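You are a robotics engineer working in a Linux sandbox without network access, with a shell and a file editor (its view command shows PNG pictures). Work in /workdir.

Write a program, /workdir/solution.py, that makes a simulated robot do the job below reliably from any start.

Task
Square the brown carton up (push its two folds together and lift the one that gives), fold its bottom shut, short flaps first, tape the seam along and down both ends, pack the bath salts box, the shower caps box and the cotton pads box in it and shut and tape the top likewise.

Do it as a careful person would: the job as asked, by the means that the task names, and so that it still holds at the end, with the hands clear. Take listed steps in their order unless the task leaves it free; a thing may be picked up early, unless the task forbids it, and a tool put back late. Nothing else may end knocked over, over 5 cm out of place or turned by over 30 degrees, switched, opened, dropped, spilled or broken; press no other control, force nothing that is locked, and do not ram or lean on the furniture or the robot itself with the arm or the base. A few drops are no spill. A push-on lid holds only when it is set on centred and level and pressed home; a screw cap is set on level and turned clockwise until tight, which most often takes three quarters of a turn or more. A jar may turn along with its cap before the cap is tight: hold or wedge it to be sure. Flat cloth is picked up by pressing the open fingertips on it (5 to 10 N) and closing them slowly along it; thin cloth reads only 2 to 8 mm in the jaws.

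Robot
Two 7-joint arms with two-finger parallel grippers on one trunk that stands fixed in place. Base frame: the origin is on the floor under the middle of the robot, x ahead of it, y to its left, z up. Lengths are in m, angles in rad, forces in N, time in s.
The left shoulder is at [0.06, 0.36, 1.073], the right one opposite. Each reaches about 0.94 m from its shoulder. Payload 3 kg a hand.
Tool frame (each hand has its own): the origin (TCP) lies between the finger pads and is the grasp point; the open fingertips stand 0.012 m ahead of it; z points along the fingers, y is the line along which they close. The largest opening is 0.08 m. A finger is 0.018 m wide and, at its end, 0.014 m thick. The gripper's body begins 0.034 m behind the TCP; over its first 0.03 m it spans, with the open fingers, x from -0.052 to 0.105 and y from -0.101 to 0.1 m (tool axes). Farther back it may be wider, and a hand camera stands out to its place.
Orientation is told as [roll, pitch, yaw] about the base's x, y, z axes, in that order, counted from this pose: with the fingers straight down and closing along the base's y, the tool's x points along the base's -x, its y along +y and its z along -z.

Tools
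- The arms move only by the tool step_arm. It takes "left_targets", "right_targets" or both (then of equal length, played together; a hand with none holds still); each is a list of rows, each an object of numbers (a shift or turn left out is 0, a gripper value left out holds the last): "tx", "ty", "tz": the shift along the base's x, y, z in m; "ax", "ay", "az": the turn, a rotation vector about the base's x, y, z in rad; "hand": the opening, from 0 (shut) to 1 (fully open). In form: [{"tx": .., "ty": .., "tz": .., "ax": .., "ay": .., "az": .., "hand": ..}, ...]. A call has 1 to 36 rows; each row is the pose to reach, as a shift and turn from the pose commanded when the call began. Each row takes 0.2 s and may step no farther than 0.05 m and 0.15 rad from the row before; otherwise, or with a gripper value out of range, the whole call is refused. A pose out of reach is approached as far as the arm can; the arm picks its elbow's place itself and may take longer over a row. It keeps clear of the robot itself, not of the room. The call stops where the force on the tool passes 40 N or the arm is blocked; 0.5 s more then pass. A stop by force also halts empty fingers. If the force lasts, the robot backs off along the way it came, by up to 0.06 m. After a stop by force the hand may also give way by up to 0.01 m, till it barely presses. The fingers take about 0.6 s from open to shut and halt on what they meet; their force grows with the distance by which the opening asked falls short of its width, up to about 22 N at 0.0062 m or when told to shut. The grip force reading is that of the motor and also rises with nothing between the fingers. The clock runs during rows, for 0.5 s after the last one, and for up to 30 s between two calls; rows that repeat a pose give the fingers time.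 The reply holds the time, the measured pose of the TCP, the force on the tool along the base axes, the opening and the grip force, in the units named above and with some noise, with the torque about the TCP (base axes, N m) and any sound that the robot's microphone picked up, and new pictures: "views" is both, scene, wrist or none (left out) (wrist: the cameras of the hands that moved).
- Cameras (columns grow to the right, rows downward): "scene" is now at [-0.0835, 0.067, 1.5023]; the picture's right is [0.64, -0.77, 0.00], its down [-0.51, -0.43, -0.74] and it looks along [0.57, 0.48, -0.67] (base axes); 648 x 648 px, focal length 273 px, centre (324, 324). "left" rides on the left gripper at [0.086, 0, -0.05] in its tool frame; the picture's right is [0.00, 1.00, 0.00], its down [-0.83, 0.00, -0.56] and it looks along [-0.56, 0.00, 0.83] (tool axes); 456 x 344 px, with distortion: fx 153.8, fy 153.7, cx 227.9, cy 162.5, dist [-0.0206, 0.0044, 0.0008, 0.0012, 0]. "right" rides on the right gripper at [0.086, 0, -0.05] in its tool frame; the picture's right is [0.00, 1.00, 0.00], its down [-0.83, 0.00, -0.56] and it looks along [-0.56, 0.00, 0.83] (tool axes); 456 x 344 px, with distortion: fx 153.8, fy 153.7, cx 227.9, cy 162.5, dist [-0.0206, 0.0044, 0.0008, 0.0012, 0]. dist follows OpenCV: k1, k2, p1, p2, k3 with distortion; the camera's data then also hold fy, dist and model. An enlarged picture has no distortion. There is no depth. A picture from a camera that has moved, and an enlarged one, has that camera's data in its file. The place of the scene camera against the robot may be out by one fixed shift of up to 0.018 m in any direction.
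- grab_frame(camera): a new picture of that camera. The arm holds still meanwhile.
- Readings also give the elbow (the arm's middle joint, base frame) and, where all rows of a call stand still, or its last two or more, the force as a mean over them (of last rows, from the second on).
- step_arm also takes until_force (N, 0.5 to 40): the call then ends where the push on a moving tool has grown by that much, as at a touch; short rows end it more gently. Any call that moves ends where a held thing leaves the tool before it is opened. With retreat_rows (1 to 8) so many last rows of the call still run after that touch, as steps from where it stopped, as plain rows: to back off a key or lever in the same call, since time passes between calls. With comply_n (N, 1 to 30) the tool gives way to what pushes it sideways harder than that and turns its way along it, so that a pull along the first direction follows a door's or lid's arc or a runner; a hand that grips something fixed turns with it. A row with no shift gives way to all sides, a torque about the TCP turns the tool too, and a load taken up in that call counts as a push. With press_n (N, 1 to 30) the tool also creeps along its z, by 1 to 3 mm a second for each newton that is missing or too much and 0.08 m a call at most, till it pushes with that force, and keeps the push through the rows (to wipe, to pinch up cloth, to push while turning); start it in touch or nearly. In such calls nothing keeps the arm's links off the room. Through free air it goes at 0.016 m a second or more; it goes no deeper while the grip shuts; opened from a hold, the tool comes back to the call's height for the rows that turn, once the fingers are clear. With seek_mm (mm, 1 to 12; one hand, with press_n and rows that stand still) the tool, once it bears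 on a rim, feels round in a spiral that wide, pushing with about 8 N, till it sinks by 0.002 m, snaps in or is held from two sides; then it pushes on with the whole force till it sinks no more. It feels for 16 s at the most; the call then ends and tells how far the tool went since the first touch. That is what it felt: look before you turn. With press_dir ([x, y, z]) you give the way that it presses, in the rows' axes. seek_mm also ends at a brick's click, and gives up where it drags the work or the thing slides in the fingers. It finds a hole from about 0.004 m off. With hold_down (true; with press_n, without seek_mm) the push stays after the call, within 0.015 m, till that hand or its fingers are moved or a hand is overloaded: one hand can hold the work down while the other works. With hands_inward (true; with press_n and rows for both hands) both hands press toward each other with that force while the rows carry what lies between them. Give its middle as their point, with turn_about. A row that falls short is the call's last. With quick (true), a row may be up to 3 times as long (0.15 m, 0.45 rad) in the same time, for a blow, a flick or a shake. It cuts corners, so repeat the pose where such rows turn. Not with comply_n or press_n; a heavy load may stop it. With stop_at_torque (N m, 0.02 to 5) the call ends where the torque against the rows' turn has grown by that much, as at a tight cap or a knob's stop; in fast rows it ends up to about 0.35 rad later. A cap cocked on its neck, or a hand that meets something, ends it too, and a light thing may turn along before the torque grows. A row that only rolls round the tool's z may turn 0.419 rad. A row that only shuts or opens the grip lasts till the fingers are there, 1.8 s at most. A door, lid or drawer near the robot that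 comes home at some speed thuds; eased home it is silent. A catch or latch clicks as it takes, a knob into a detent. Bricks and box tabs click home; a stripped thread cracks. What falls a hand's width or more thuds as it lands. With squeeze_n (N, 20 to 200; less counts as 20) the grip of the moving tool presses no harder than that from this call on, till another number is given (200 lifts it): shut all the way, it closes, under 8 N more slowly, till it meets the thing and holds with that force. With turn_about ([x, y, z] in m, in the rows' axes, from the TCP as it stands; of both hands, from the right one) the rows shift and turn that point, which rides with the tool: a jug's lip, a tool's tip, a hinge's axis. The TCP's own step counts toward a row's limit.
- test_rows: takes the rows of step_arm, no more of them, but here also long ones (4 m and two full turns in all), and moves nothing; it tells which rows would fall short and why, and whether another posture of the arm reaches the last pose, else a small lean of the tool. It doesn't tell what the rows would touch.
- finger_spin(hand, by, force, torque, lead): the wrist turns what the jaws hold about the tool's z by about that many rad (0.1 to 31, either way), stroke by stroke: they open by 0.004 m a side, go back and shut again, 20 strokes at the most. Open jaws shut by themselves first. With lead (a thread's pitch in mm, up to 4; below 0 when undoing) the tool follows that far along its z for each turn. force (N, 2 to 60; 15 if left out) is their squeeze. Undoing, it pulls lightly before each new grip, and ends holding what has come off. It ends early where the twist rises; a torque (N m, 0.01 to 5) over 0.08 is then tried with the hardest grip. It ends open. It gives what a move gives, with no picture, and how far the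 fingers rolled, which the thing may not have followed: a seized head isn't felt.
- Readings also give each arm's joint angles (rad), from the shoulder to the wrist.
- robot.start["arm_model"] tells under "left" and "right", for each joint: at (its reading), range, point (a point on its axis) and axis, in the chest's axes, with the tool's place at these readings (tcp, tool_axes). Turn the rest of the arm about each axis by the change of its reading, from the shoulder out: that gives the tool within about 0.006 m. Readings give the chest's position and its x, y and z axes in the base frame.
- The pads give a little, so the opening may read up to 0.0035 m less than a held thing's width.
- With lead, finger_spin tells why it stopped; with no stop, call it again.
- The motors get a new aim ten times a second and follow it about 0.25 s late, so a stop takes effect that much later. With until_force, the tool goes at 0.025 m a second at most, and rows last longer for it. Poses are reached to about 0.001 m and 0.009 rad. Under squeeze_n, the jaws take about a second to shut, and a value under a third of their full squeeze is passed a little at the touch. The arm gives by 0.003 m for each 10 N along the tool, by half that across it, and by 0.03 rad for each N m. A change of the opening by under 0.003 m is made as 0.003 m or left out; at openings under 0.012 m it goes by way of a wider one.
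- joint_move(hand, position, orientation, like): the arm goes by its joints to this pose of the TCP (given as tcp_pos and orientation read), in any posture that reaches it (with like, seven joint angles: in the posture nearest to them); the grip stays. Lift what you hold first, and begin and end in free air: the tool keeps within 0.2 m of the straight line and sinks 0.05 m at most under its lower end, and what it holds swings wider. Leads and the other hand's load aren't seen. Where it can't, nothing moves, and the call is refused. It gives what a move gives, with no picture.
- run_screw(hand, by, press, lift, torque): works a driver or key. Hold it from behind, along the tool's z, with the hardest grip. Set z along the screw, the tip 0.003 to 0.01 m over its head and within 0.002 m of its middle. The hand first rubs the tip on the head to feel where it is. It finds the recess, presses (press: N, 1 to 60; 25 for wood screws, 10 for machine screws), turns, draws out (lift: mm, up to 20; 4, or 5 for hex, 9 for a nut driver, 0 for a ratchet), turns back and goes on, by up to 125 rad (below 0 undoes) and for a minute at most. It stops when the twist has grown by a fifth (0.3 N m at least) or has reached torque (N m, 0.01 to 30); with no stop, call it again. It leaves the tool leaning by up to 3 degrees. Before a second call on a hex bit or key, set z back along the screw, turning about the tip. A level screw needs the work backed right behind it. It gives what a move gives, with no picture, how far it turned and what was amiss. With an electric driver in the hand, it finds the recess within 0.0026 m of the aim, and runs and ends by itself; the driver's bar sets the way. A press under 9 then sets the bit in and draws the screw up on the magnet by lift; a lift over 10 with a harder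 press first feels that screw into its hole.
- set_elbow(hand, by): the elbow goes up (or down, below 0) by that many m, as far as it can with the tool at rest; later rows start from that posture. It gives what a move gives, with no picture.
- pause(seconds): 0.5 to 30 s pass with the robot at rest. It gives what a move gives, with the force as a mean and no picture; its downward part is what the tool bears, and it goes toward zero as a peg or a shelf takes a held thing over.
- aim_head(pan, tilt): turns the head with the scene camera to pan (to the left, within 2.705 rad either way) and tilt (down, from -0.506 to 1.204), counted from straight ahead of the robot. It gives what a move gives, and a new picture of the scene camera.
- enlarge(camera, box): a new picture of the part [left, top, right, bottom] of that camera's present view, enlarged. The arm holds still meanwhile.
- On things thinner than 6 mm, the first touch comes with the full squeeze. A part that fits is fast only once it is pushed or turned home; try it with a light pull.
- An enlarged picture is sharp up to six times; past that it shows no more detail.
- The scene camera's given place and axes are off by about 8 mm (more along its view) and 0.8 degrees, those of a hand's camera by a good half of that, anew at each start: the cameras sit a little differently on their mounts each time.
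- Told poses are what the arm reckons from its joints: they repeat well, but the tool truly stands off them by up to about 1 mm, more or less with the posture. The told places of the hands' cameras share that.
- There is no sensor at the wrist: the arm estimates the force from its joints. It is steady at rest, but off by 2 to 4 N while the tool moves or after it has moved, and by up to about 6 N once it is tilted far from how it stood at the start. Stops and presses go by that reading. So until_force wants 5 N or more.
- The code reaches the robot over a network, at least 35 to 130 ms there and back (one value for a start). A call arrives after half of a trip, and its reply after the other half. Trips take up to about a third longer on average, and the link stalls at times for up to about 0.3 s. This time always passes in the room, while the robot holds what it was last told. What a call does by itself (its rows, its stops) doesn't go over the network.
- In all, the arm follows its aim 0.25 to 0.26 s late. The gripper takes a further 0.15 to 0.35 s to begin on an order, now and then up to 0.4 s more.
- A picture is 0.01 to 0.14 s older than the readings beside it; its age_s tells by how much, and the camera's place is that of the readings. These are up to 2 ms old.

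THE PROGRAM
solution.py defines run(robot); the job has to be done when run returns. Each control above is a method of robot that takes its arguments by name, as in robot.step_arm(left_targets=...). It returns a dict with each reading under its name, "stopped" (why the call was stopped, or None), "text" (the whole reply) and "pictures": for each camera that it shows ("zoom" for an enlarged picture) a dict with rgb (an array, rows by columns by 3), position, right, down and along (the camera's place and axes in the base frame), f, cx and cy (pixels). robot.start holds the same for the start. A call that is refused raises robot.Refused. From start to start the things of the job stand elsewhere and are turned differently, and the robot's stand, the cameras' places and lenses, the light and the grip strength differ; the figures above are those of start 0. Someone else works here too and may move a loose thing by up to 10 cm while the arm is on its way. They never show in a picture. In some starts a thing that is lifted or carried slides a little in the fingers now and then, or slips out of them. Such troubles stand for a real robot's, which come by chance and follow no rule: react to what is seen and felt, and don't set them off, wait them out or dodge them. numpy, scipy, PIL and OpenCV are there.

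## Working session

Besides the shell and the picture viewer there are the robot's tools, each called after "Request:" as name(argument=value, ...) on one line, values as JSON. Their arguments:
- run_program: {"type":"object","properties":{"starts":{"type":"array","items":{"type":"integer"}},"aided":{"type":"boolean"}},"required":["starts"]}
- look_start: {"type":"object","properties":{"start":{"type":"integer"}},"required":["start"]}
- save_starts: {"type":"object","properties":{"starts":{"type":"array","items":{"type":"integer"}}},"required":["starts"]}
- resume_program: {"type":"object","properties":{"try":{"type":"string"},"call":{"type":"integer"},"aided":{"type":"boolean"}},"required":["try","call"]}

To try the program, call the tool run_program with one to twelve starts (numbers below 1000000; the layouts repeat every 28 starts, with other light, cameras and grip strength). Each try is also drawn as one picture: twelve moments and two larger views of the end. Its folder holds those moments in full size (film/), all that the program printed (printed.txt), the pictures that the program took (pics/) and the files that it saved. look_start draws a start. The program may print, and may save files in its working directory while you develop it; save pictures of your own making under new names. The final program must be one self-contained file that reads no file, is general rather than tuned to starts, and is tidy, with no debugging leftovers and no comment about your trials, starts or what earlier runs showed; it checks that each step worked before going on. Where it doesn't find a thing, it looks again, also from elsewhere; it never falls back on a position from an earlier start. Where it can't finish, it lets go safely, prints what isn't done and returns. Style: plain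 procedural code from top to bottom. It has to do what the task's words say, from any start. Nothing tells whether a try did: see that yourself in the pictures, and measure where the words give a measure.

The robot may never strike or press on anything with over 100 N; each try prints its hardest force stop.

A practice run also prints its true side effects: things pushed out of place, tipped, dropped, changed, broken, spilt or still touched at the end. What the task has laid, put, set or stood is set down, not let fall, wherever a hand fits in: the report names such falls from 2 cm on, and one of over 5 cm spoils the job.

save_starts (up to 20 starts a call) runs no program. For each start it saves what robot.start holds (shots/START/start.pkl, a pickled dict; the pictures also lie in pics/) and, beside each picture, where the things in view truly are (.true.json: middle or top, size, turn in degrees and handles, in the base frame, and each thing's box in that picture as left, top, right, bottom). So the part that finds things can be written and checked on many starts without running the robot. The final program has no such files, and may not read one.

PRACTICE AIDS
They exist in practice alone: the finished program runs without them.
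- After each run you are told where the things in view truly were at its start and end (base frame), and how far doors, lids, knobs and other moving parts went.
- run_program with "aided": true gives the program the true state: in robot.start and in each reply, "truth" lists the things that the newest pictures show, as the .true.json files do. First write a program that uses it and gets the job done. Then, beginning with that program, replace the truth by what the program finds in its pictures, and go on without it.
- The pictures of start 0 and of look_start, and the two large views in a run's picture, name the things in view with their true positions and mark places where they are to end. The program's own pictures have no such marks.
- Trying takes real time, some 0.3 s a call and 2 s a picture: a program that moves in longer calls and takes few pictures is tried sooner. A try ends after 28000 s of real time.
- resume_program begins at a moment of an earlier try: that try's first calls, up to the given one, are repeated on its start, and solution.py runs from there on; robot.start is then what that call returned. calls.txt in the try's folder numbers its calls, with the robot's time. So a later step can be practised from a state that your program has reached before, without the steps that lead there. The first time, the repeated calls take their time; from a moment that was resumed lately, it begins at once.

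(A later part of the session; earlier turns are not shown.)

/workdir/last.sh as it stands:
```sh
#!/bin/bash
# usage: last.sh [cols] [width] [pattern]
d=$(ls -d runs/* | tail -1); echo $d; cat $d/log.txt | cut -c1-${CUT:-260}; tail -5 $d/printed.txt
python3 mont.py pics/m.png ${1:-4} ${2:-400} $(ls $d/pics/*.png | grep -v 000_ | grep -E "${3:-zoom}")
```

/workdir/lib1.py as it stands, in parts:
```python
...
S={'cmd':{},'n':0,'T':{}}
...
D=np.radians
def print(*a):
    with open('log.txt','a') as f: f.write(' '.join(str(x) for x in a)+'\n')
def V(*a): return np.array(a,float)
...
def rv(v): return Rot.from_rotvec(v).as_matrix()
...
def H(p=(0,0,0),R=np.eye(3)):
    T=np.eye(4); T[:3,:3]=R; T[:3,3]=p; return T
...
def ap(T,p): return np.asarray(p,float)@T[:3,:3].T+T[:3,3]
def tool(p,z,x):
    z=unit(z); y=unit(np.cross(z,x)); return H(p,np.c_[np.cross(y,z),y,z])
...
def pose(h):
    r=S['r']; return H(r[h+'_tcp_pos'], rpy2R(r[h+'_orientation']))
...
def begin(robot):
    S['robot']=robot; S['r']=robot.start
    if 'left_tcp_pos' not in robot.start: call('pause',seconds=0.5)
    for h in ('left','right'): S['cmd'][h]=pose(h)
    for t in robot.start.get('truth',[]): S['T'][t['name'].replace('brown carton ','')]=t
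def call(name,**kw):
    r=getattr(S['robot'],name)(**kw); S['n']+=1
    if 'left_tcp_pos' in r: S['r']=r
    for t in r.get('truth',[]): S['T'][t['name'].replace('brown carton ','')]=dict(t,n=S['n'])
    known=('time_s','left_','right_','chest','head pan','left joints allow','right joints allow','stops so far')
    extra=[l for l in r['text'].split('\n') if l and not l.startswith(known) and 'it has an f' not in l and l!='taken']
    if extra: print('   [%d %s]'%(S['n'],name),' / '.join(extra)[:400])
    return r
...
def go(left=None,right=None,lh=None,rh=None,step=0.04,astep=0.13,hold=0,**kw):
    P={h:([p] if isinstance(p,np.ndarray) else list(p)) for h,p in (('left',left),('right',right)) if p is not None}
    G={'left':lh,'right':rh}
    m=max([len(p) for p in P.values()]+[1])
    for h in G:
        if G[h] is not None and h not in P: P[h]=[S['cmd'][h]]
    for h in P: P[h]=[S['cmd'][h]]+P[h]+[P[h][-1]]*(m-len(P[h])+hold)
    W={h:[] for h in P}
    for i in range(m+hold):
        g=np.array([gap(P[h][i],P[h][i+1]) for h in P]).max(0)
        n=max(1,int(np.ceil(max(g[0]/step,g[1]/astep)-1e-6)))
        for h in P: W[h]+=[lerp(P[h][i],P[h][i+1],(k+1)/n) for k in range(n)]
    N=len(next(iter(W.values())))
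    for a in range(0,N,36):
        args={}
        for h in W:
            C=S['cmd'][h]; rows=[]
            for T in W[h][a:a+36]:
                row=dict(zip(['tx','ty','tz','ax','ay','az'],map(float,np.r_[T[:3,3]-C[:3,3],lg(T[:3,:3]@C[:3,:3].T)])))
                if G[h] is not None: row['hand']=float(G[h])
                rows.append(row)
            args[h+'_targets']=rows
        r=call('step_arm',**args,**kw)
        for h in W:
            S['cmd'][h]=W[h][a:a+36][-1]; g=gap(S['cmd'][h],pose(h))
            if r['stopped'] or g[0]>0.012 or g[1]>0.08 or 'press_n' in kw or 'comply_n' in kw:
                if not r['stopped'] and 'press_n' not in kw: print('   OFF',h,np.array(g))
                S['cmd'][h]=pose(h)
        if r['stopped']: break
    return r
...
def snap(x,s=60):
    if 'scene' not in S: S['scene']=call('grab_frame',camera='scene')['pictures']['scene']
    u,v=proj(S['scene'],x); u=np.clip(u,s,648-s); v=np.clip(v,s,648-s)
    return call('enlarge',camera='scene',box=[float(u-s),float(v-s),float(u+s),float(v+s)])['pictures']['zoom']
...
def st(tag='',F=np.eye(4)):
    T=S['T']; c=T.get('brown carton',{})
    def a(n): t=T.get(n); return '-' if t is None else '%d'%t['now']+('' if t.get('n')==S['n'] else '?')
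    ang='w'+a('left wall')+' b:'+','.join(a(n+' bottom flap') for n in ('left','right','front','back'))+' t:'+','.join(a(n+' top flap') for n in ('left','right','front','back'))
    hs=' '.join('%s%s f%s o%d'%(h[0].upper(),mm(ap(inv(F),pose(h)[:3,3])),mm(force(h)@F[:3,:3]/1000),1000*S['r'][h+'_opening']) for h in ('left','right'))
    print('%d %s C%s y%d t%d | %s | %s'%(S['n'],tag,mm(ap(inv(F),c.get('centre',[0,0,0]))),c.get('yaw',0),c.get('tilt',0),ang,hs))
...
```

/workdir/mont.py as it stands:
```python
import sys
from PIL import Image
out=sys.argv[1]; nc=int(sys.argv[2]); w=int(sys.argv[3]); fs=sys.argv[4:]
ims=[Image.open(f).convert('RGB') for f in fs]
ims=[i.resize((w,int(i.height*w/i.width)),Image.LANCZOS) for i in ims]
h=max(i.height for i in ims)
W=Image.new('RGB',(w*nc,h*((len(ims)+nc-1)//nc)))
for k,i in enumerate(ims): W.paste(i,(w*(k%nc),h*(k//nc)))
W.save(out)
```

```bash
cd /workdir; ./last.sh 3 450
```

```text
runs/007_start14
3 down C(0,0,1) y-91 t0 | w2 b:0,0,0,0 t:0,-,0,0 | L(-127,1,29) f(0,-1,1) o32 R(265,0,31) f(0,0,0) o32
   [4 step_arm] stopped in row 10 (left hand): the force on the tool changed by as much as was asked; the commanded pose now lies on the row's line, as far along as the tool got
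4 ltouch C(0,0,1) y-91 t0 | w2 b:0,0,0,0 t:0,-,0,0 | L(-127,0,15) f(0,-1,0) o32 R(265,0,31) f(0,2,0) o32
   [5 step_arm] stopped in row 12 (right hand): the force on the tool changed by as much as was asked; the commanded pose now lies on the row's line, as far along as the tool got
5 rtouch C(0,0,1) y-91 t0 | w2 b:0,0,0,0 t:0,-,0,0 | L(-127,0,15) f(0,-1,0) o32 R(265,0,13) f(0,1,1) o32
0.005517138002729361 0.0020974462852622784
6 in C(0,0,1) y-91 t0 | w2 b:0,0,0,0 t:0,-,0,0 | L(-117,0,16) f(-1,0,0) o32 R(258,0,14) f(0,0,-1) o32
   [7 step_arm] stopped in row 11 (right hand): the force on the tool changed by as much as was asked; the commanded pose now lies on the row's line, as far along as the tool got
7 touch C(-10,2,1) y-91 t0 | w2 b:0,0,0,0 t:0,-,0,0 | L(-120,1,19) f(0,0,1) o32 R(244,1,15) f(0,1,0) o32
8 a0 C(-13,2,1) y-91 t0 | w2 b:0,0,0,0 t:0,-,0,0 | L(-121,1,19) f(-3,0,2) o32 R(240,-1,15) f(3,2,0) o32
9 a5 C(-15,2,4) y-91 t2 | w2 b:0,0,0,0 t:0,-,0,0 | L(-121,2,20) f(-4,0,4) o32 R(239,0,25) f(3,1,-2) o32
10 a10 C(-16,2,8) y-91 t4 | w2 b:0,0,0,0 t:0,-,0,0 | L(-122,2,20) f(-4,0,3) o32 R(239,0,35) f(3,1,-1) o32
11 a20 C(-20,2,14) y-91 t7 | w2 b:0,0,0,0 t:0,-,0,0 | L(-124,2,21) f(-4,0,4) o32 R(234,0,53) f(7,1,0) o32
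13 a30 C(-20,2,23) y-91 t12 | w2 b:0,0,0,0 t:0,-,0,0 | L(-123,1,21) f(-4,0,5) o32 R(223,-1,68) f(2,3,-1) o32
14 a40 C(-20,2,29) y-91 t16 | w2 b:0,0,0,0 t:0,-,0,0 | L(-123,1,22) f(-2,-2,4) o31 R(212,-1,82) f(2,2,-4) o32
15 a50 C(-20,2,34) y-91 t19 | w2 b:0,0,0,0 t:0,-,0,0 | L(-123,2,21) f(-3,-2,5) o32 R(197,0,95) f(1,4,-2) o32
16 a60 C(-21,2,39) y-91 t21 | w2 b:0,0,0,0 t:0,-,0,0 | L(-123,1,21) f(-3,-1,4) o32 R(181,0,105) f(5,2,-1) o32
18 a70 C(-29,3,42) y-91 t23 | w2 b:0,0,0,0 t:0,-,0,0 | L(-129,3,21) f(-12,-2,5) o32 R(170,1,116) f(17,4,4) o32
   OFF left [0.018 0.017]
   OFF right [0.019 0.02 ]
19 a80 C(-37,5,45) y-91 t25 | w2 b:0,0,0,0 t:0,-,0,0 | L(-137,5,21) f(-22,-1,4) o32 R(159,3,125) f(31,2,12) o32
   [20 step_arm] stopped in row 2 (right hand): the force on the tool passed its limit at 41 N (the readings are from after the stop); the commanded pose is now the measured one
20 a90 C(-37,4,43) y-91 t24 | w4 b:0,0,0,0 t:0,-,0,0 | L(-137,4,22) f(-2,-2,3) o32 R(158,3,124) f(4,4,-1) o32
   [22 step_arm] stopped in row 7 (right hand): the force on the tool passed its limit at 45 N (the readings are from after the stop); the commanded pose is now the measured one
22 a100 C(-47,8,44) y-90 t24 | w4 b:0,0,0,0 t:0,0,0,0 | L(-145,7,23) f(-2,-1,3) o32 R(147,7,128) f(4,5,-1) o32
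   [23 step_arm] stopped in row 6 (right hand): the force on the tool passed its limit at 42 N (the readings are from after the stop); the commanded pose is now the measured one
23 a110 C(-54,9,45) y-90 t25 | w3 b:0,0,0,0 t:0,0,0,0 | L(-148,8,25) f(-3,-3,5) o32 R(140,9,129) f(3,3,-2) o32
   [24 step_arm] stopped in row 7 (right hand): the force on the tool passed its limit at 45 N (the readings are from after the stop); the commanded pose is now the measured one
24 a120 C(-62,11,46) y-90 t25 | w2 b:0,0,0,0 t:0,0,0,0 | L(-153,9,26) f(-3,-3,6) o32 R(133,11,128) f(4,3,-1) o32
26 back C(-50,11,1) y-90 t0 | w2 b:0,0,0,0 t:0,0,0,0 | L(-153,10,25) f(0,-1,1) o32 R(215,0,205) f(1,3,0) o32
28 wait C(-50,11,1) y-90 t0 | w2 b:0,0,0,0 t:0,0?,0,0 | L(-153,10,25) f(0,-1,1) o32 R(215,0,205) f(1,3,0) o32
```

View /workdir/pics/m.png

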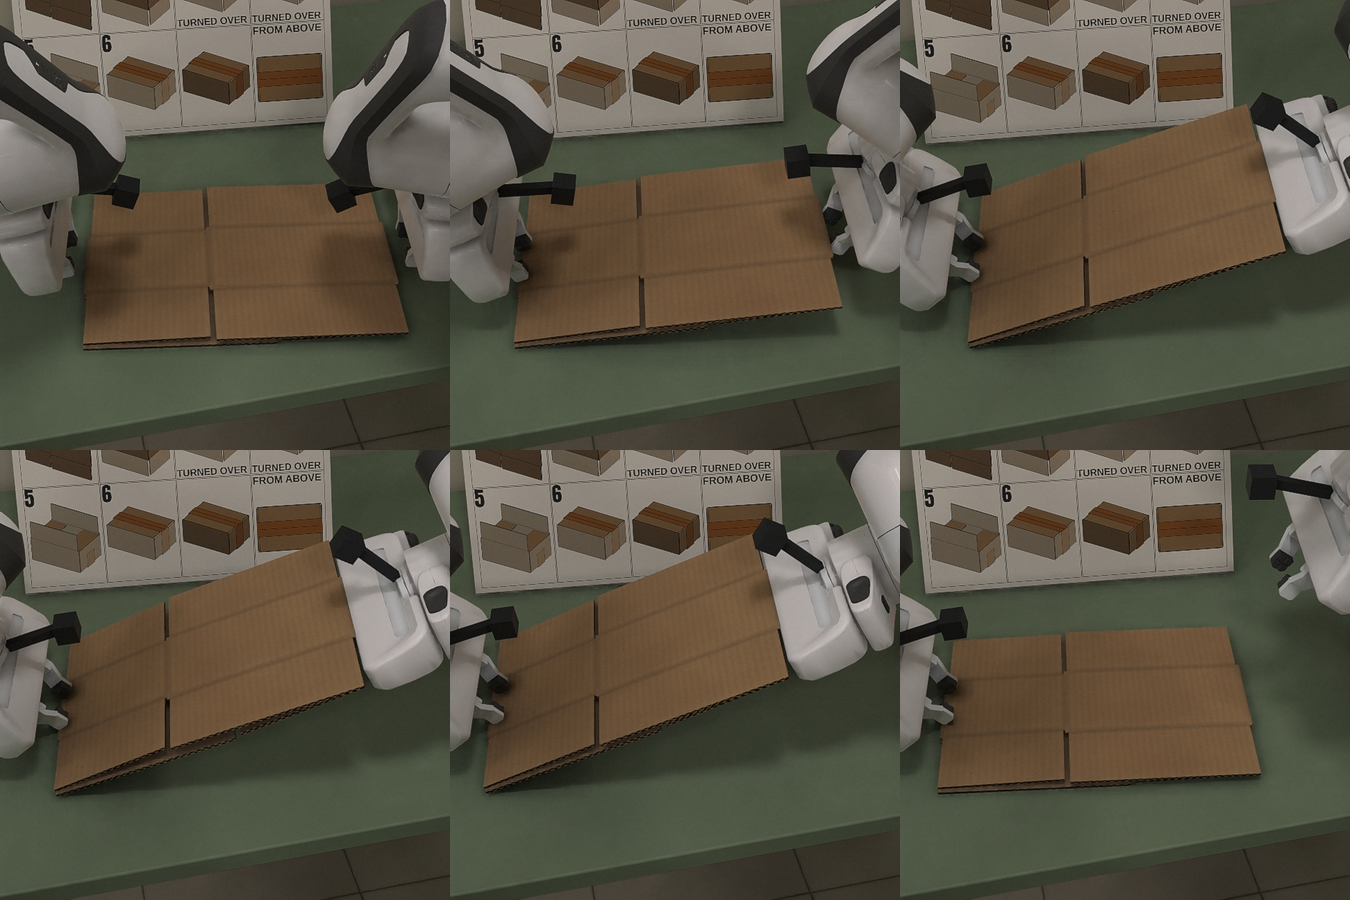

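```bash
cd /workdir; sed -i "s/ang='w'+a('left wall')/ang='w%.1f'%T.get('left wall',{}).get('now',-1)/; s/' \/ '.join(extra)\[:400\]/' \/ '.join(extra).split('; the commanded pose')[0].replace('the force on the tool ','').replace(' (the readings are from after the stop)','')[:300]+''.join(' || '+e for e in extra[1:])/" lib1.py; cat lib1.py > solution.py; cat >> solution.py <<'E'
def run(robot):
    begin(robot)
    F=H([0.659,-0.011,0.732],rv(Z*D(-91)))
    mid=ap(F,[0.05,0,0.05])
    def tip(p,lean,x):
        z=V(np.sin(D(lean)),0,-np.cos(D(lean)))
        return F@tool(V(*p),z,x)@H([-0.009,0,-0.012])
    go(tip([-0.115,0,0.02],0,X),tip([0.255,0,0.02],0,-X),step=0.03); snap(mid,80); st('down',F)
    zl=zr=0.0015
    go([tip([-0.115,0,zl],0,X),tip([-0.105,0,zl],0,X)],[tip([0.255,0,zr],0,-X),tip([0.248,0,zr],0,-X)],step=0.004,hold=2,views='wrist'); st('in',F)
    call('enlarge',camera='left',box=[168,160,288,250]);call('enlarge',camera='right',box=[168,160,288,250]); snap(mid,80)
    for i in range(1,16):
        w=S['T']['left wall']['now']
        if w>30: break
        r=go(tip([-0.105+0.001*i,0,zl],0,X),tip([0.246-0.001*i,0,zr+min(i*0.001,0.005)+0.14*(np.sin(D(w))-np.sin(D(2)))],0,-X),step=0.006,hold=2); st('i%d'%i,F)
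        if r['stopped']: break
    call('enlarge',camera='left',box=[168,160,288,250]);call('enlarge',camera='right',box=[168,160,288,250]);snap(mid,80)
E
```

```text
(no output)
```

Request:
resume_program(try="005_start14", call=16, aided=true)

```text
start 14: the program ran to its end; ended at 59 s after 25 calls; force stops 1, the hardest at 40 N; side effects: none; picture: runs/008_start14/film.png
truly, at the start (base frame, m): brown carton middle [0.659, -0.011, 0.733], turned -91.0 degrees; bath salts box middle [0.495, 0.181, 0.756], turned -110.0 degrees; brown carton inside top [0.617, -0.01, 0.805], turned -91.0 degrees; shower caps box middle [0.786, 0.263, 0.747], turned 165.0 degrees; cotton pads box middle [0.651, 0.192, 0.758], turned 157.0 degrees; brown carton back bottom flap middle [0.574, -0.15, 0.742], turned to 0.0 degrees (shut 90.0, open 0.0); brown carton back wall middle [0.658, -0.151, 0.742], turned to 178.0 degrees (shut 90.0, open 0.0); brown carton back top flap middle [0.741, -0.152, 0.742], turned to 0.0 degrees (shut 90.0, open 0.0); brown carton front bottom flap middle [0.575, -0.01, 0.733], turned to 0.0 degrees (shut 90.0, open 0.0); brown carton left bottom flap middle [0.579, 0.025, 0.739], turned to 0.0 degrees (shut 90.0, open 0.0); brown carton left wall middle [0.659, 0.024, 0.739], turned to 2.0 degrees (shut 90.0, open 0.0); brown carton front top flap middle [0.743, -0.012, 0.733], turned to 0.0 degrees (shut 90.0, open 0.0); brown carton left top flap middle [0.739, 0.024, 0.739], turned to 0.0 degrees (shut 90.0, open 0.0); red tape gun middle [0.761, -0.449, 0.76], turned 25.0 degrees
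truly, at the end (base frame, m): brown carton middle [0.659, -0.019, 0.733], turned -91.0 degrees; bath salts box middle [0.498, 0.521, 0.756], turned 180.0 degrees; brown carton inside top [0.617, -0.018, 0.805], turned -91.0 degrees; shower caps box middle [0.699, 0.52, 0.747], turned -180.0 degrees; cotton pads box middle [0.601, 0.52, 0.758], turned -180.0 degrees; brown carton left wall middle [0.66, 0.016, 0.739], turned to 2.0 degrees (shut 90.0, open 0.0); brown carton left top flap middle [0.74, 0.015, 0.739], turned to 0.0 degrees (shut 90.0, open 0.0); brown carton right bottom flap middle [0.577, -0.193, 0.736], turned to -0.0 degrees (shut 90.0, open 0.0); brown carton back wall middle [0.657, -0.159, 0.742], turned to 178.0 degrees (shut 90.0, open 0.0); brown carton left bottom flap middle [0.58, 0.017, 0.739], turned to 0.0 degrees (shut 90.0, open 0.0); brown carton back bottom flap middle [0.574, -0.158, 0.742], turned to 0.0 degrees (shut 90.0, open 0.0); brown carton back top flap middle [0.741, -0.16, 0.742], turned to 0.0 degrees (shut 90.0, open 0.0); brown carton front top flap middle [0.743, -0.02, 0.733], turned to 0.0 degrees (shut 90.0, open 0.0); brown carton front bottom flap middle [0.576, -0.018, 0.733], turned to 0.0 degrees (shut 90.0, open 0.0); red tape gun middle [0.761, -0.449, 0.76], turned 25.0 degrees; leaflet middle [0.995, -0.017, 0.864], turned -86.0 degrees
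truly, parts that move: brown carton back bottom flap turns from 90 (shut) to 0 (open) degrees: 0 at the start, 0 to 0 on the way, 0 at the end; brown carton back wall turns from 90 (shut) to 0 (open) degrees: 178 at the start, 174 to 178 on the way, 178 at the end; brown carton back top flap turns from 90 (shut) to 0 (open) degrees: 0 at the start, 0 to 0 on the way, 0 at the end; brown carton front bottom flap turns from 90 (shut) to 0 (open) degrees: 0 at the start, 0 to 0 on the way, 0 at the end; brown carton left bottom flap turns from 90 (shut) to 0 (open) degrees: 0 at the start, 0 to 0 on the way, 0 at the end; brown carton left wall turns from 90 (shut) to 0 (open) degrees: 2 at the start, 2 to 6 on the way, 2 at the end; brown carton front top flap turns from 90 (shut) to 0 (open) degrees: 0 at the start, 0 to 0 on the way, 0 at the end; brown carton left top flap turns from 90 (shut) to 0 (open) degrees: 0 at the start, 0 to 0 on the way, 0 at the end
```

```bash
cd /workdir; ./last.sh 3 450
```

```text
runs/008_start14
3 down C(0,0,1) y-91 t0 | w2.0 b:0,0,0,0 t:0,-,0,0 | L(-124,0,31) f(1,-1,0) o32 R(264,0,32) f(0,0,1) o32
4 in C(0,0,1) y-91 t0 | w2.0 b:0,0,0,0 t:0,-,0,0 | L(-114,0,13) f(-1,-1,0) o32 R(257,0,14) f(1,1,1) o32
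8 i1 C(1,0,1) y-91 t0 | w2.0 b:0,0,0,0 t:0,-,0,0 | L(-113,0,14) f(-1,-1,0) o32 R(254,0,15) f(-1,2,0) o32
9 i2 C(1,0,1) y-91 t0 | w2.0 b:0,0,0,0 t:0,-,0,0 | L(-113,0,14) f(-3,-2,0) o32 R(254,0,16) f(2,2,1) o32
10 i3 C(1,0,2) y-91 t0 | w2.0 b:0,0,0,0 t:0,-,0,0 | L(-113,1,14) f(-5,-2,0) o32 R(254,0,16) f(5,2,0) o32
11 i4 C(1,0,2) y-91 t0 | w2.0 b:0,0,0,0 t:0,-,0,0 | L(-112,1,14) f(-7,-2,0) o32 R(254,0,17) f(7,2,0) o32
12 i5 C(1,1,2) y-91 t1 | w2.0 b:0,0,0,0 t:0,-,0,0 | L(-113,1,14) f(-9,-2,1) o32 R(253,0,18) f(8,1,0) o32
13 i6 C(1,0,2) y-91 t0 | w2.0 b:0,0,0,0 t:0,-,0,0 | L(-112,1,14) f(-10,-1,1) o32 R(254,0,18) f(10,1,0) o32
14 i7 C(1,1,2) y-91 t1 | w2.0 b:0,0,0,0 t:0,-,0,0 | L(-113,2,14) f(-12,-2,1) o32 R(253,0,18) f(13,1,0) o32
15 i8 C(1,1,2) y-91 t1 | w2.0 b:0,0,0,0 t:0,-,0,0 | L(-112,2,14) f(-14,-2,1) o32 R(254,0,18) f(14,2,-2) o32
16 i9 C(1,1,2) y-91 t0 | w2.0 b:0,0,0,0 t:0,-,0,0 | L(-112,2,14) f(-16,-3,3) o32 R(254,0,18) f(15,2,-2) o32
17 i10 C(1,1,2) y-91 t1 | w2.0 b:0,0,0,0 t:0,-,0,0 | L(-112,2,14) f(-18,-3,4) o32 R(254,0,18) f(17,1,0) o32
18 i11 C(1,1,2) y-91 t0 | w2.0 b:0,0,0,0 t:0,-,0,0 | L(-112,2,14) f(-20,-4,5) o32 R(254,0,18) f(19,2,0) o32
19 i12 C(1,1,1) y-91 t0 | w3.4 b:0,0,0,0 t:0,-,0,0 | L(-112,2,14) f(-22,-3,5) o32 R(254,0,18) f(21,1,0) o32
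20 i13 C(1,1,1) y-91 t0 | w4.5 b:0,0,0,0 t:0,-,0,0 | L(-113,2,13) f(-23,-4,5) o32 R(253,0,21) f(23,1,0) o32
   OFF left [0.013 0.014]
21 i14 C(1,1,1) y-91 t0 | w6.0 b:0,0,0,0 t:0,-,0,0 | L(-112,3,13) f(-25,-3,4) o32 R(253,0,25) f(23,0,1) o32
   [22 step_arm] stopped in row 5 (left hand): passed its limit at 40 N
22 i15 C(8,0,1) y-91 t0 | w2.0 b:0,0,0,0 t:0,-,0,0 | L(-106,1,13) f(0,-2,0) o32 R(256,0,29) f(1,2,1) o32
```

View /workdir/pics/m.png

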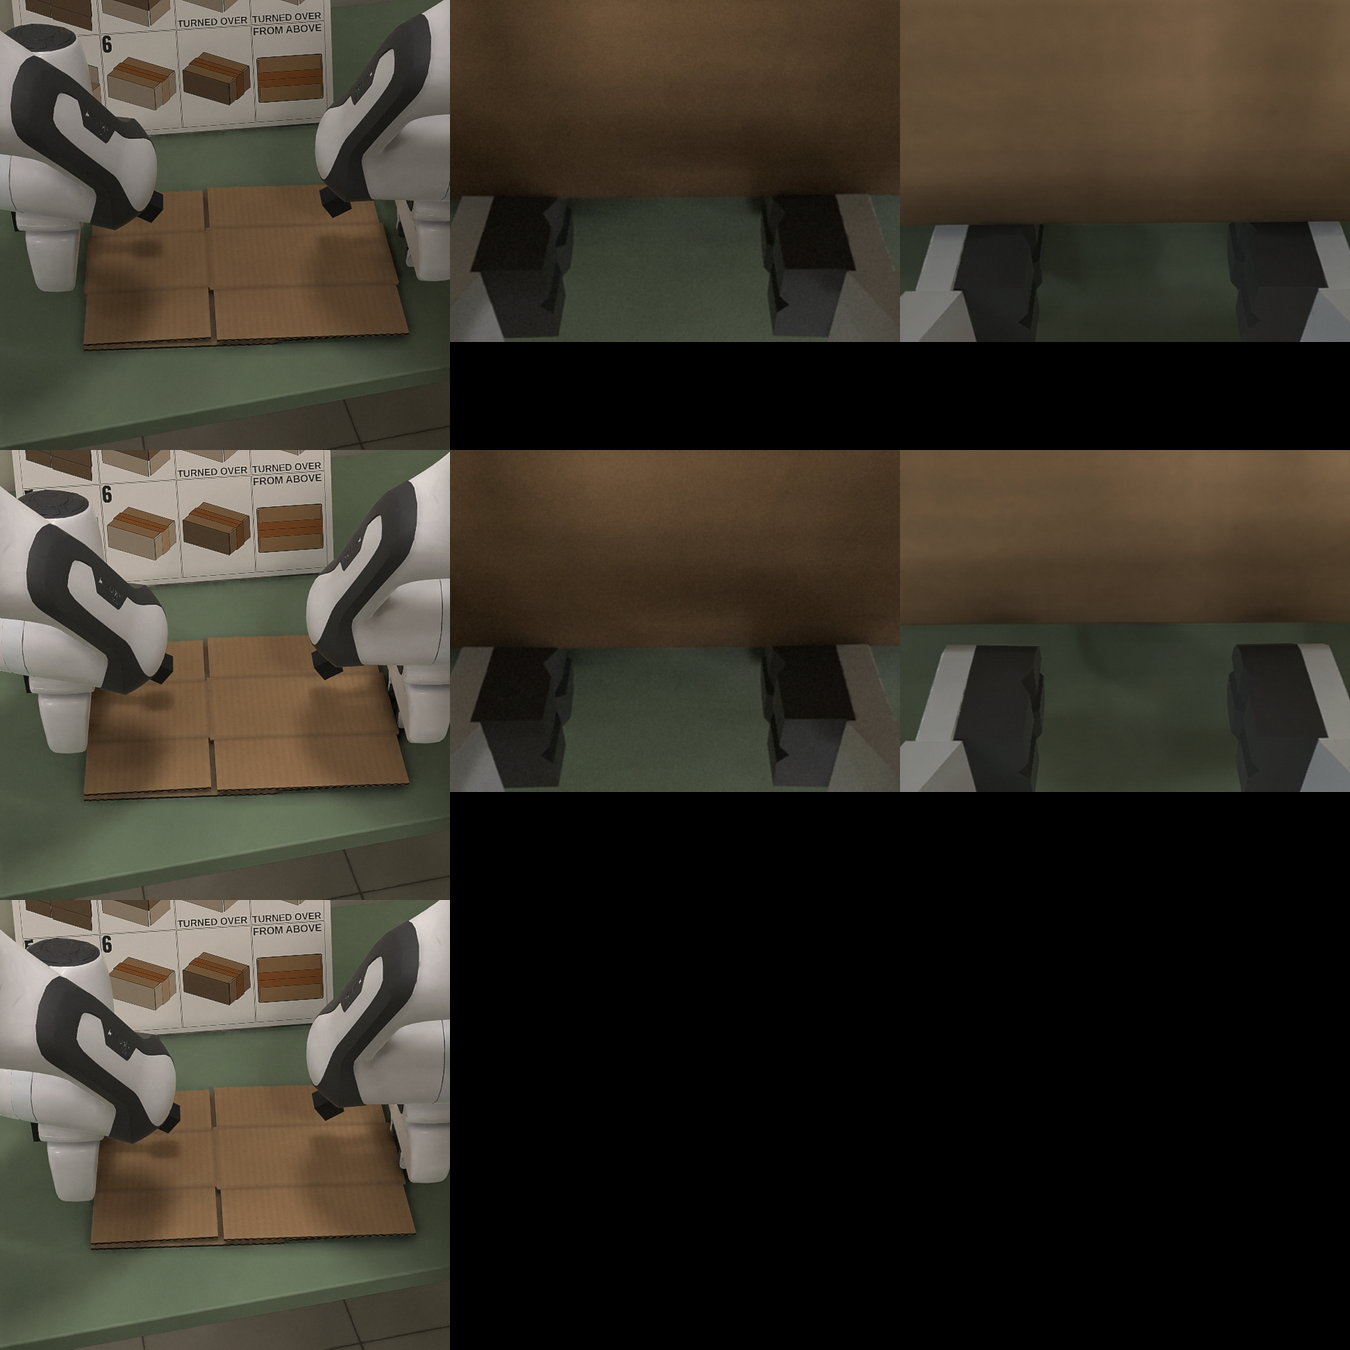

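```bash
cd /workdir; python3 - <<'E'
s=open('lib1.py').read()
a=s.index("            if r['stopped'] or g[0]>0.012");b=s.index("        if r['stopped']: break")
s=s[:a]+'''            if r['stopped'] or 'commanded pose' in r['text'] or 'press_n' in kw or 'comply_n' in kw: S['cmd'][h]=pose(h)
            elif g[0]>0.02 or g[1]>0.08: print('   OFF',h,np.array(g))
'''+s[b:]
open('lib1.py','w').write(s)
E
cat lib1.py > solution.py; cat >> solution.py <<'E'
def run(robot):
    begin(robot)
    F=H([0.659,-0.011,0.732],rv(Z*D(-91)))
    mid=ap(F,[0.05,0,0.05])
    def tip(p,lean,x):
        z=V(np.sin(D(lean)),0,-np.cos(D(lean)))
        return F@tool(V(*p),z,x)@H([-0.009,0,-0.012])
    go(tip([-0.115,0,0.02],0,X),tip([0.255,0,0.02],0,-X),step=0.03); snap(mid,80); st('down',F)
    zl=zr=0.0025
    go([tip([-0.115,0,zl],0,X),tip([-0.105,0,zl],0,X)],[tip([0.255,0,zr],0,-X),tip([0.245,0,zr],0,-X)],step=0.006); st('in',F)
    go(tip([-0.092,0,zl],0,X),tip([0.232,0,zr+0.003],0,-X),step=0.003,hold=2); st('load',F)
    for a,pre in ((6,13),(12,11),(20,8),(30,6),(40,5),(50,4),(60,3),(70,3),(80,3)):
        pre/=1000; ll=np.clip(a-20,0,50)
        go(tip([-0.105+pre,0,zl+0.018*np.sin(D(ll))],ll,X),tip([0.105+0.14*np.cos(D(a))-pre,0,zr-0.004+0.14*np.sin(D(a))-max(0,a-20)*0.0004],0,-X),step=0.006,hold=2); st('a%d'%a,F)
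        if a in (20,50,80): snap(mid,80)
    go(None,tip([0.22,0,0.12],0,-X),step=0.01,hold=2); st('back',F); snap(mid,80)
    go(tip([-0.2,0,0.15],20,X),tip([0.3,0,0.15],0,-X)); st('away',F)
    call('pause',seconds=10); st('wait',F);snap(mid,80)
E
```

```text
(no output)
```

Request:
resume_program(try="005_start14", call=16, aided=true)

```text
start 14: the program ran to its end; ended at 73 s after 22 calls; force stops 0; side effects: none; picture: runs/009_start14/film.png
truly, at the start (base frame, m): brown carton middle [0.659, -0.011, 0.733], turned -91.0 degrees; bath salts box middle [0.495, 0.181, 0.756], turned -110.0 degrees; brown carton inside top [0.617, -0.01, 0.805], turned -91.0 degrees; shower caps box middle [0.786, 0.263, 0.747], turned 165.0 degrees; cotton pads box middle [0.651, 0.192, 0.758], turned 157.0 degrees; brown carton back bottom flap middle [0.574, -0.15, 0.742], turned to 0.0 degrees (shut 90.0, open 0.0); brown carton back wall middle [0.658, -0.151, 0.742], turned to 178.0 degrees (shut 90.0, open 0.0); brown carton back top flap middle [0.741, -0.152, 0.742], turned to 0.0 degrees (shut 90.0, open 0.0); brown carton front bottom flap middle [0.575, -0.01, 0.733], turned to 0.0 degrees (shut 90.0, open 0.0); brown carton left bottom flap middle [0.579, 0.025, 0.739], turned to 0.0 degrees (shut 90.0, open 0.0); brown carton left wall middle [0.659, 0.024, 0.739], turned to 2.0 degrees (shut 90.0, open 0.0); brown carton front top flap middle [0.743, -0.012, 0.733], turned to 0.0 degrees (shut 90.0, open 0.0); brown carton left top flap middle [0.739, 0.024, 0.739], turned to 0.0 degrees (shut 90.0, open 0.0); red tape gun middle [0.761, -0.449, 0.76], turned 25.0 degrees
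truly, at the end (base frame, m): brown carton middle [0.659, -0.013, 0.733], turned -91.0 degrees; bath salts box middle [0.498, 0.521, 0.756], turned 180.0 degrees; brown carton inside top [0.617, -0.013, 0.805], turned -91.0 degrees; shower caps box middle [0.699, 0.52, 0.747], turned -180.0 degrees; cotton pads box middle [0.601, 0.52, 0.758], turned -180.0 degrees; brown carton right wall middle [0.656, -0.18, 0.769], turned to 30.6 degrees (shut 90.0, open 0.0); brown carton right bottom flap middle [0.576, -0.178, 0.769], turned to -0.0 degrees (shut 90.0, open 0.0); brown carton right top flap middle [0.736, -0.181, 0.769], turned to -0.0 degrees (shut 90.0, open 0.0); brown carton left wall middle [0.66, 0.032, 0.772], turned to 30.6 degrees (shut 90.0, open 0.0); brown carton back wall middle [0.657, -0.134, 0.808], turned to 149.4 degrees (shut 90.0, open 0.0); red tape gun middle [0.761, -0.449, 0.76], turned 25.0 degrees; brown carton left bottom flap middle [0.58, 0.034, 0.772], turned to 0.0 degrees (shut 90.0, open 0.0); brown carton left top flap middle [0.74, 0.031, 0.772], turned to 0.0 degrees (shut 90.0, open 0.0); brown carton back bottom flap middle [0.573, -0.132, 0.808], turned to 0.0 degrees (shut 90.0, open 0.0); brown carton back top flap middle [0.741, -0.135, 0.808], turned to 0.0 degrees (shut 90.0, open 0.0); brown carton front bottom flap middle [0.575, -0.012, 0.733], turned to 0.0 degrees (shut 90.0, open 0.0)
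truly, parts that move: brown carton back bottom flap turns from 90 (shut) to 0 (open) degrees: 0 at the start, 0 to 0 on the way, 0 at the end; brown carton back wall turns from 90 (shut) to 0 (open) degrees: 178 at the start, 94.9 to 178 on the way, 149.4 at the end; brown carton back top flap turns from 90 (shut) to 0 (open) degrees: 0 at the start, 0 to 0 on the way, 0 at the end; brown carton front bottom flap turns from 90 (shut) to 0 (open) degrees: 0 at the start, 0 to 0 on the way, 0 at the end; brown carton left bottom flap turns from 90 (shut) to 0 (open) degrees: 0 at the start, 0 to 0 on the way, 0 at the end; brown carton left wall turns from 90 (shut) to 0 (open) degrees: 2 at the start, 2 to 85.1 on the way, 30.6 at the end; brown carton front top flap turns from 90 (shut) to 0 (open) degrees: 0 at the start, 0 to 0 on the way, 0 at the end; brown carton left top flap turns from 90 (shut) to 0 (open) degrees: 0 at the start, 0 to 0 on the way, 0 at the end
```

```bash
cd /workdir; ./last.sh 3 450
```

```text
runs/009_start14
3 down C(0,0,1) y-91 t0 | w2.0 b:0,0,0,0 t:0,-,0,0 | L(-124,1,31) f(1,-1,0) o32 R(264,0,32) f(1,0,1) o32
4 in C(0,0,1) y-91 t0 | w2.0 b:0,0,0,0 t:0,-,0,0 | L(-115,0,14) f(-1,0,-1) o32 R(254,1,15) f(1,1,0) o32
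5 load C(0,2,1) y-91 t0 | w2.8 b:0,0,0,0 t:0,-,0,0 | L(-113,3,14) f(-23,-2,2) o32 R(253,0,17) f(23,0,-2) o32
6 a6 C(0,2,1) y-91 t0 | w6.1 b:0,0,0,0 t:0,-,0,0 | L(-113,3,14) f(-23,-2,2) o32 R(252,0,25) f(22,1,-1) o32
7 a12 C(0,2,1) y-91 t0 | w12.2 b:0,0,0,0 t:0,-,0,0 | L(-113,3,14) f(-21,-1,2) o32 R(250,0,39) f(18,1,3) o32
8 a20 C(0,1,1) y-91 t0 | w20.8 b:0,0,0,0 t:0,-,0,0 | L(-114,2,14) f(-16,0,1) o32 R(245,1,59) f(14,1,3) o32
10 a30 C(-1,1,2) y-91 t1 | w29.7 b:0,0,0,0 t:0,-,0,0 | L(-117,1,15) f(-12,-1,-1) o32 R(235,1,78) f(13,2,4) o32
11 a40 C(-2,1,4) y-91 t2 | w39.3 b:0,0,0,0 t:0,-,0,0 | L(-119,2,16) f(-13,0,1) o32 R(223,1,96) f(13,1,8) o32
12 a50 C(1,0,5) y-91 t2 | w54.6 b:0,0,0,0 t:0,-,0,0 | L(-118,1,17) f(-6,0,0) o32 R(202,0,107) f(4,1,2) o32
14 a60 C(0,1,6) y-91 t3 | w64.2 b:0,0,0,0 t:0,0,0,0 | L(-119,1,17) f(-4,-1,2) o32 R(183,0,119) f(6,0,6) o32
15 a70 C(0,1,7) y-91 t3 | w74.7 b:0,0,0,0 t:0,0,0,0 | L(-119,1,16) f(-5,-1,-1) o32 R(161,1,129) f(7,-2,14) o32
16 a80 C(0,1,8) y-91 t4 | w85.1 b:0,0,0,0 t:0,0,0,0 | L(-120,1,16) f(-5,-1,-1) o32 R(137,1,135) f(5,-2,19) o32
18 back C(3,0,7) y-91 t3 | w31.3 b:0,0,0,0 t:0,0,0,0 | L(-117,0,17) f(-1,-1,0) o32 R(229,0,132) f(-1,0,0) o32
20 away C(2,0,1) y-91 t0 | w30.6 b:0,0,0,0 t:0,0?,0,0 | L(-212,0,157) f(0,-1,0) o32 R(309,-1,162) f(1,2,0) o32
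21 wait C(2,0,1) y-91 t0 | w30.6 b:0,0,0,0 t:0,0?,0,0 | L(-212,0,157) f(0,-2,0) o32 R(309,-1,162) f(0,0,0) o32
```

View /workdir/pics/m.png

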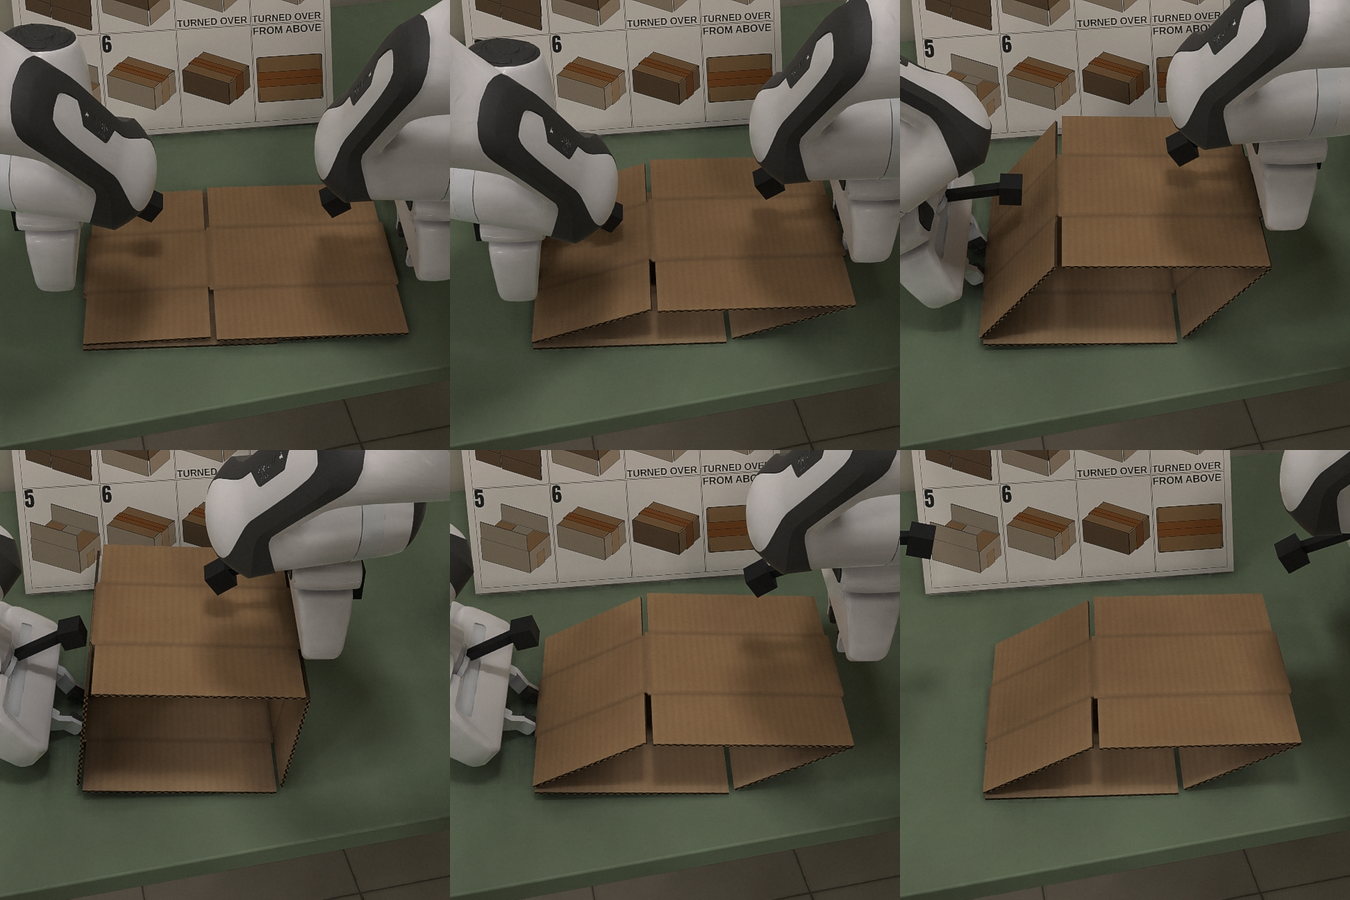

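```bash
cd /workdir; tail -8 runs/009_start14/calls.txt; cat lib1.py > solution.py; cat >> solution.py <<'E'
def run(robot):
    begin(robot)
    F=H([0.659,-0.011,0.732],rv(Z*D(-91)))
    mid=ap(F,[0.0,0,0.05])
    def tip(p,lean,x):
        z=V(np.sin(D(lean)),0,-np.cos(D(lean)))
        return F@tool(V(*p),z,x)@H([-0.009,0,-0.012])
    zl=0.0025
    S['cmd']['left']=tip([-0.102,0,zl+0.018*np.sin(D(50))],50,X)
    S['cmd']['right']=tip([0.105+0.14*np.cos(D(80))-0.003,0,zl-0.004+0.14*np.sin(D(80))-0.024],0,-X)
    snap(mid,80); st('start',F)
    def arc(a,r=0.114): return tip([0.107+r*np.cos(D(a)),0,0.002+r*np.sin(D(a))],0,-X)
    go(tip([-0.16,0,0.03],50,X),step=0.01); st('leftout',F)
    go(tip([-0.35,0,0.2],20,X)); 
    for top,wait in ((110,0),(110,20),(130,0),(150,0)):
        go(None,[arc(a) for a in range(85,top+1,5)],hold=1); st('at%d'%top,F); snap(mid,80)
        if wait: call('pause',seconds=wait); st('held',F)
        go(None,[arc(a) for a in range(top,25,-5)],hold=1); st('rel',F)
        go(None,[arc(a) for a in range(30,86,5)],hold=1); st('re',F)
E
```

```text
31 55.6 s step_arm
32 57.4 s step_arm
33 57.4 s enlarge
34 60.4 s step_arm
35 60.5 s enlarge
36 62.1 s step_arm
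37 72.7 s pause
38 72.8 s enlarge
```

Request:
resume_program(try="009_start14", call=32, aided=true)

```text
start 14: the program ran to its end; ended at 124 s after 21 calls; force stops 0; side effects: none; picture: runs/010_start14/film.png
truly, at the start (base frame, m): brown carton middle [0.659, -0.011, 0.733], turned -91.0 degrees; bath salts box middle [0.495, 0.181, 0.756], turned -110.0 degrees; brown carton inside top [0.617, -0.01, 0.805], turned -91.0 degrees; shower caps box middle [0.786, 0.263, 0.747], turned 165.0 degrees; cotton pads box middle [0.651, 0.192, 0.758], turned 157.0 degrees; brown carton back bottom flap middle [0.574, -0.15, 0.742], turned to 0.0 degrees (shut 90.0, open 0.0); brown carton back wall middle [0.658, -0.151, 0.742], turned to 178.0 degrees (shut 90.0, open 0.0); brown carton back top flap middle [0.741, -0.152, 0.742], turned to 0.0 degrees (shut 90.0, open 0.0); brown carton front bottom flap middle [0.575, -0.01, 0.733], turned to 0.0 degrees (shut 90.0, open 0.0); brown carton left bottom flap middle [0.579, 0.025, 0.739], turned to 0.0 degrees (shut 90.0, open 0.0); brown carton left wall middle [0.659, 0.024, 0.739], turned to 2.0 degrees (shut 90.0, open 0.0); brown carton front top flap middle [0.743, -0.012, 0.733], turned to 0.0 degrees (shut 90.0, open 0.0); brown carton left top flap middle [0.739, 0.024, 0.739], turned to 0.0 degrees (shut 90.0, open 0.0); red tape gun middle [0.761, -0.449, 0.76], turned 25.0 degrees
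truly, at the end (base frame, m): brown carton middle [0.66, 0.072, 0.733], turned -90.0 degrees; bath salts box middle [0.498, 0.521, 0.756], turned 180.0 degrees; brown carton inside top [0.617, 0.072, 0.805], turned -90.0 degrees; shower caps box middle [0.699, 0.52, 0.747], turned -180.0 degrees; cotton pads box middle [0.601, 0.52, 0.758], turned -180.0 degrees; brown carton back wall middle [0.66, -0.058, 0.788], turned to 158.5 degrees (shut 90.0, open 0.0); brown carton right bottom flap middle [0.58, -0.099, 0.759], turned to -0.0 degrees (shut 90.0, open 0.0); brown carton back bottom flap middle [0.576, -0.058, 0.788], turned to 0.0 degrees (shut 90.0, open 0.0); brown carton back top flap middle [0.744, -0.057, 0.788], turned to 0.0 degrees (shut 90.0, open 0.0); brown carton front bottom flap middle [0.576, 0.072, 0.733], turned to 0.0 degrees (shut 90.0, open 0.0); brown carton front top flap middle [0.743, 0.073, 0.733], turned to 0.0 degrees (shut 90.0, open 0.0); brown carton left wall middle [0.659, 0.113, 0.763], turned to 21.5 degrees (shut 90.0, open 0.0); brown carton left bottom flap middle [0.579, 0.113, 0.763], turned to 0.0 degrees (shut 90.0, open 0.0); brown carton left top flap middle [0.739, 0.113, 0.763], turned to 0.0 degrees (shut 90.0, open 0.0); red tape gun middle [0.761, -0.449, 0.76], turned 25.0 degrees; leaflet middle [0.995, -0.017, 0.864], turned -86.0 degrees
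truly, parts that move: brown carton back bottom flap turns from 90 (shut) to 0 (open) degrees: 0 at the start, 0 to 0 on the way, 0 at the end; brown carton back wall turns from 90 (shut) to 0 (open) degrees: 178 at the start, 94.9 to 178 on the way, 158.5 at the end; brown carton back top flap turns from 90 (shut) to 0 (open) degrees: 0 at the start, 0 to 0 on the way, 0 at the end; brown carton front bottom flap turns from 90 (shut) to 0 (open) degrees: 0 at the start, 0 to 0 on the way, 0 at the end; brown carton left bottom flap turns from 90 (shut) to 0 (open) degrees: 0 at the start, 0 to 0 on the way, 0 at the end; brown carton left wall turns from 90 (shut) to 0 (open) degrees: 2 at the start, 2 to 85.1 on the way, 21.5 at the end; brown carton front top flap turns from 90 (shut) to 0 (open) degrees: 0 at the start, 0 to 0 on the way, 0 at the end; brown carton left top flap turns from 90 (shut) to 0 (open) degrees: 0 at the start, 0 to 0 on the way, 0 at the end
```

```bash
cd /workdir; ./last.sh 3 400
```

```text
runs/010_start14
2 start C(0,1,8) y-91 t4 | w85.1 b:0,0,0,0 t:0,0,0,0 | L(-120,1,16) f(-5,-1,-1) o32 R(137,1,135) f(5,-2,19) o32
3 leftout C(-69,1,1) y-91 t0 | w49.5 b:0,0,0,0 t:0,0,0,0 | L(-174,0,30) f(-1,-2,1) o32 R(135,0,124) f(2,1,0) o32
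5 at110 C(-71,1,1) y-91 t0 | w32.2 b:0,0,0,0 t:0,0,0,0 | L(-363,0,208) f(-1,-1,2) o32 R(76,-1,121) f(0,1,-1) o32
7 rel C(-71,1,1) y-91 t0 | w32.2 b:0,0,0,0 t:0,0,0?,0 | L(-363,0,208) f(-1,-1,2) o32 R(215,0,71) f(-1,0,-1) o32
8 re C(-71,1,1) y-91 t0 | w32.2 b:0,0,0,0 t:0,0,0,0 | L(-363,0,208) f(-1,-1,2) o32 R(126,-1,127) f(0,0,0) o32
9 at110 C(-71,1,1) y-91 t0 | w32.2 b:0,0,0,0 t:0,0,0,0 | L(-363,0,208) f(-1,-1,2) o32 R(77,-1,121) f(0,1,-1) o32
11 held C(-71,1,1) y-91 t0 | w32.2 b:0,0,0,0 t:0,0?,0,0 | L(-363,0,208) f(-1,-1,2) o32 R(77,-1,121) f(0,1,0) o32
12 rel C(-71,1,1) y-91 t0 | w32.2 b:0,0,0,0 t:0,0?,0,0 | L(-363,0,208) f(-1,-1,2) o32 R(215,0,71) f(0,2,1) o32
13 re C(-71,1,1) y-91 t0 | w32.2 b:0,0,0,0 t:0,0?,0,0 | L(-363,0,208) f(-1,-1,2) o32 R(125,0,128) f(0,3,0) o32
14 at130 C(-71,1,1) y-91 t0 | w32.2 b:0,0,0,0 t:0,0?,0,0 | L(-363,0,208) f(-1,0,2) o32 R(42,0,101) f(1,2,0) o32
16 rel C(-71,1,1) y-91 t0 | w32.2 b:0,0,0,0 t:0,0,0?,0 | L(-363,0,208) f(-1,0,1) o32 R(215,0,71) f(0,0,2) o32
17 re C(-71,1,1) y-91 t0 | w32.2 b:0,0,0,0 t:0,0,0,0 | L(-363,0,208) f(-1,0,1) o32 R(125,-1,128) f(1,2,0) o32
18 at150 C(-83,0,1) y-90 t0 | w21.5 b:0,0,0,0 t:0,0,0,0 | L(-363,0,208) f(-1,0,1) o32 R(17,0,71) f(1,2,0) o32
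20 rel C(-83,0,1) y-90 t0 | w21.5 b:0,0,0,0 t:0,0?,0,0 | L(-363,0,208) f(0,0,1) o32 R(215,0,72) f(0,1,0) o32
21 re C(-83,0,1) y-90 t0 | w21.5 b:0,0,0,0 t:0,0?,0,0 | L(-363,0,208) f(-1,0,1) o32 R(126,-1,128) f(1,2,0) o32
```

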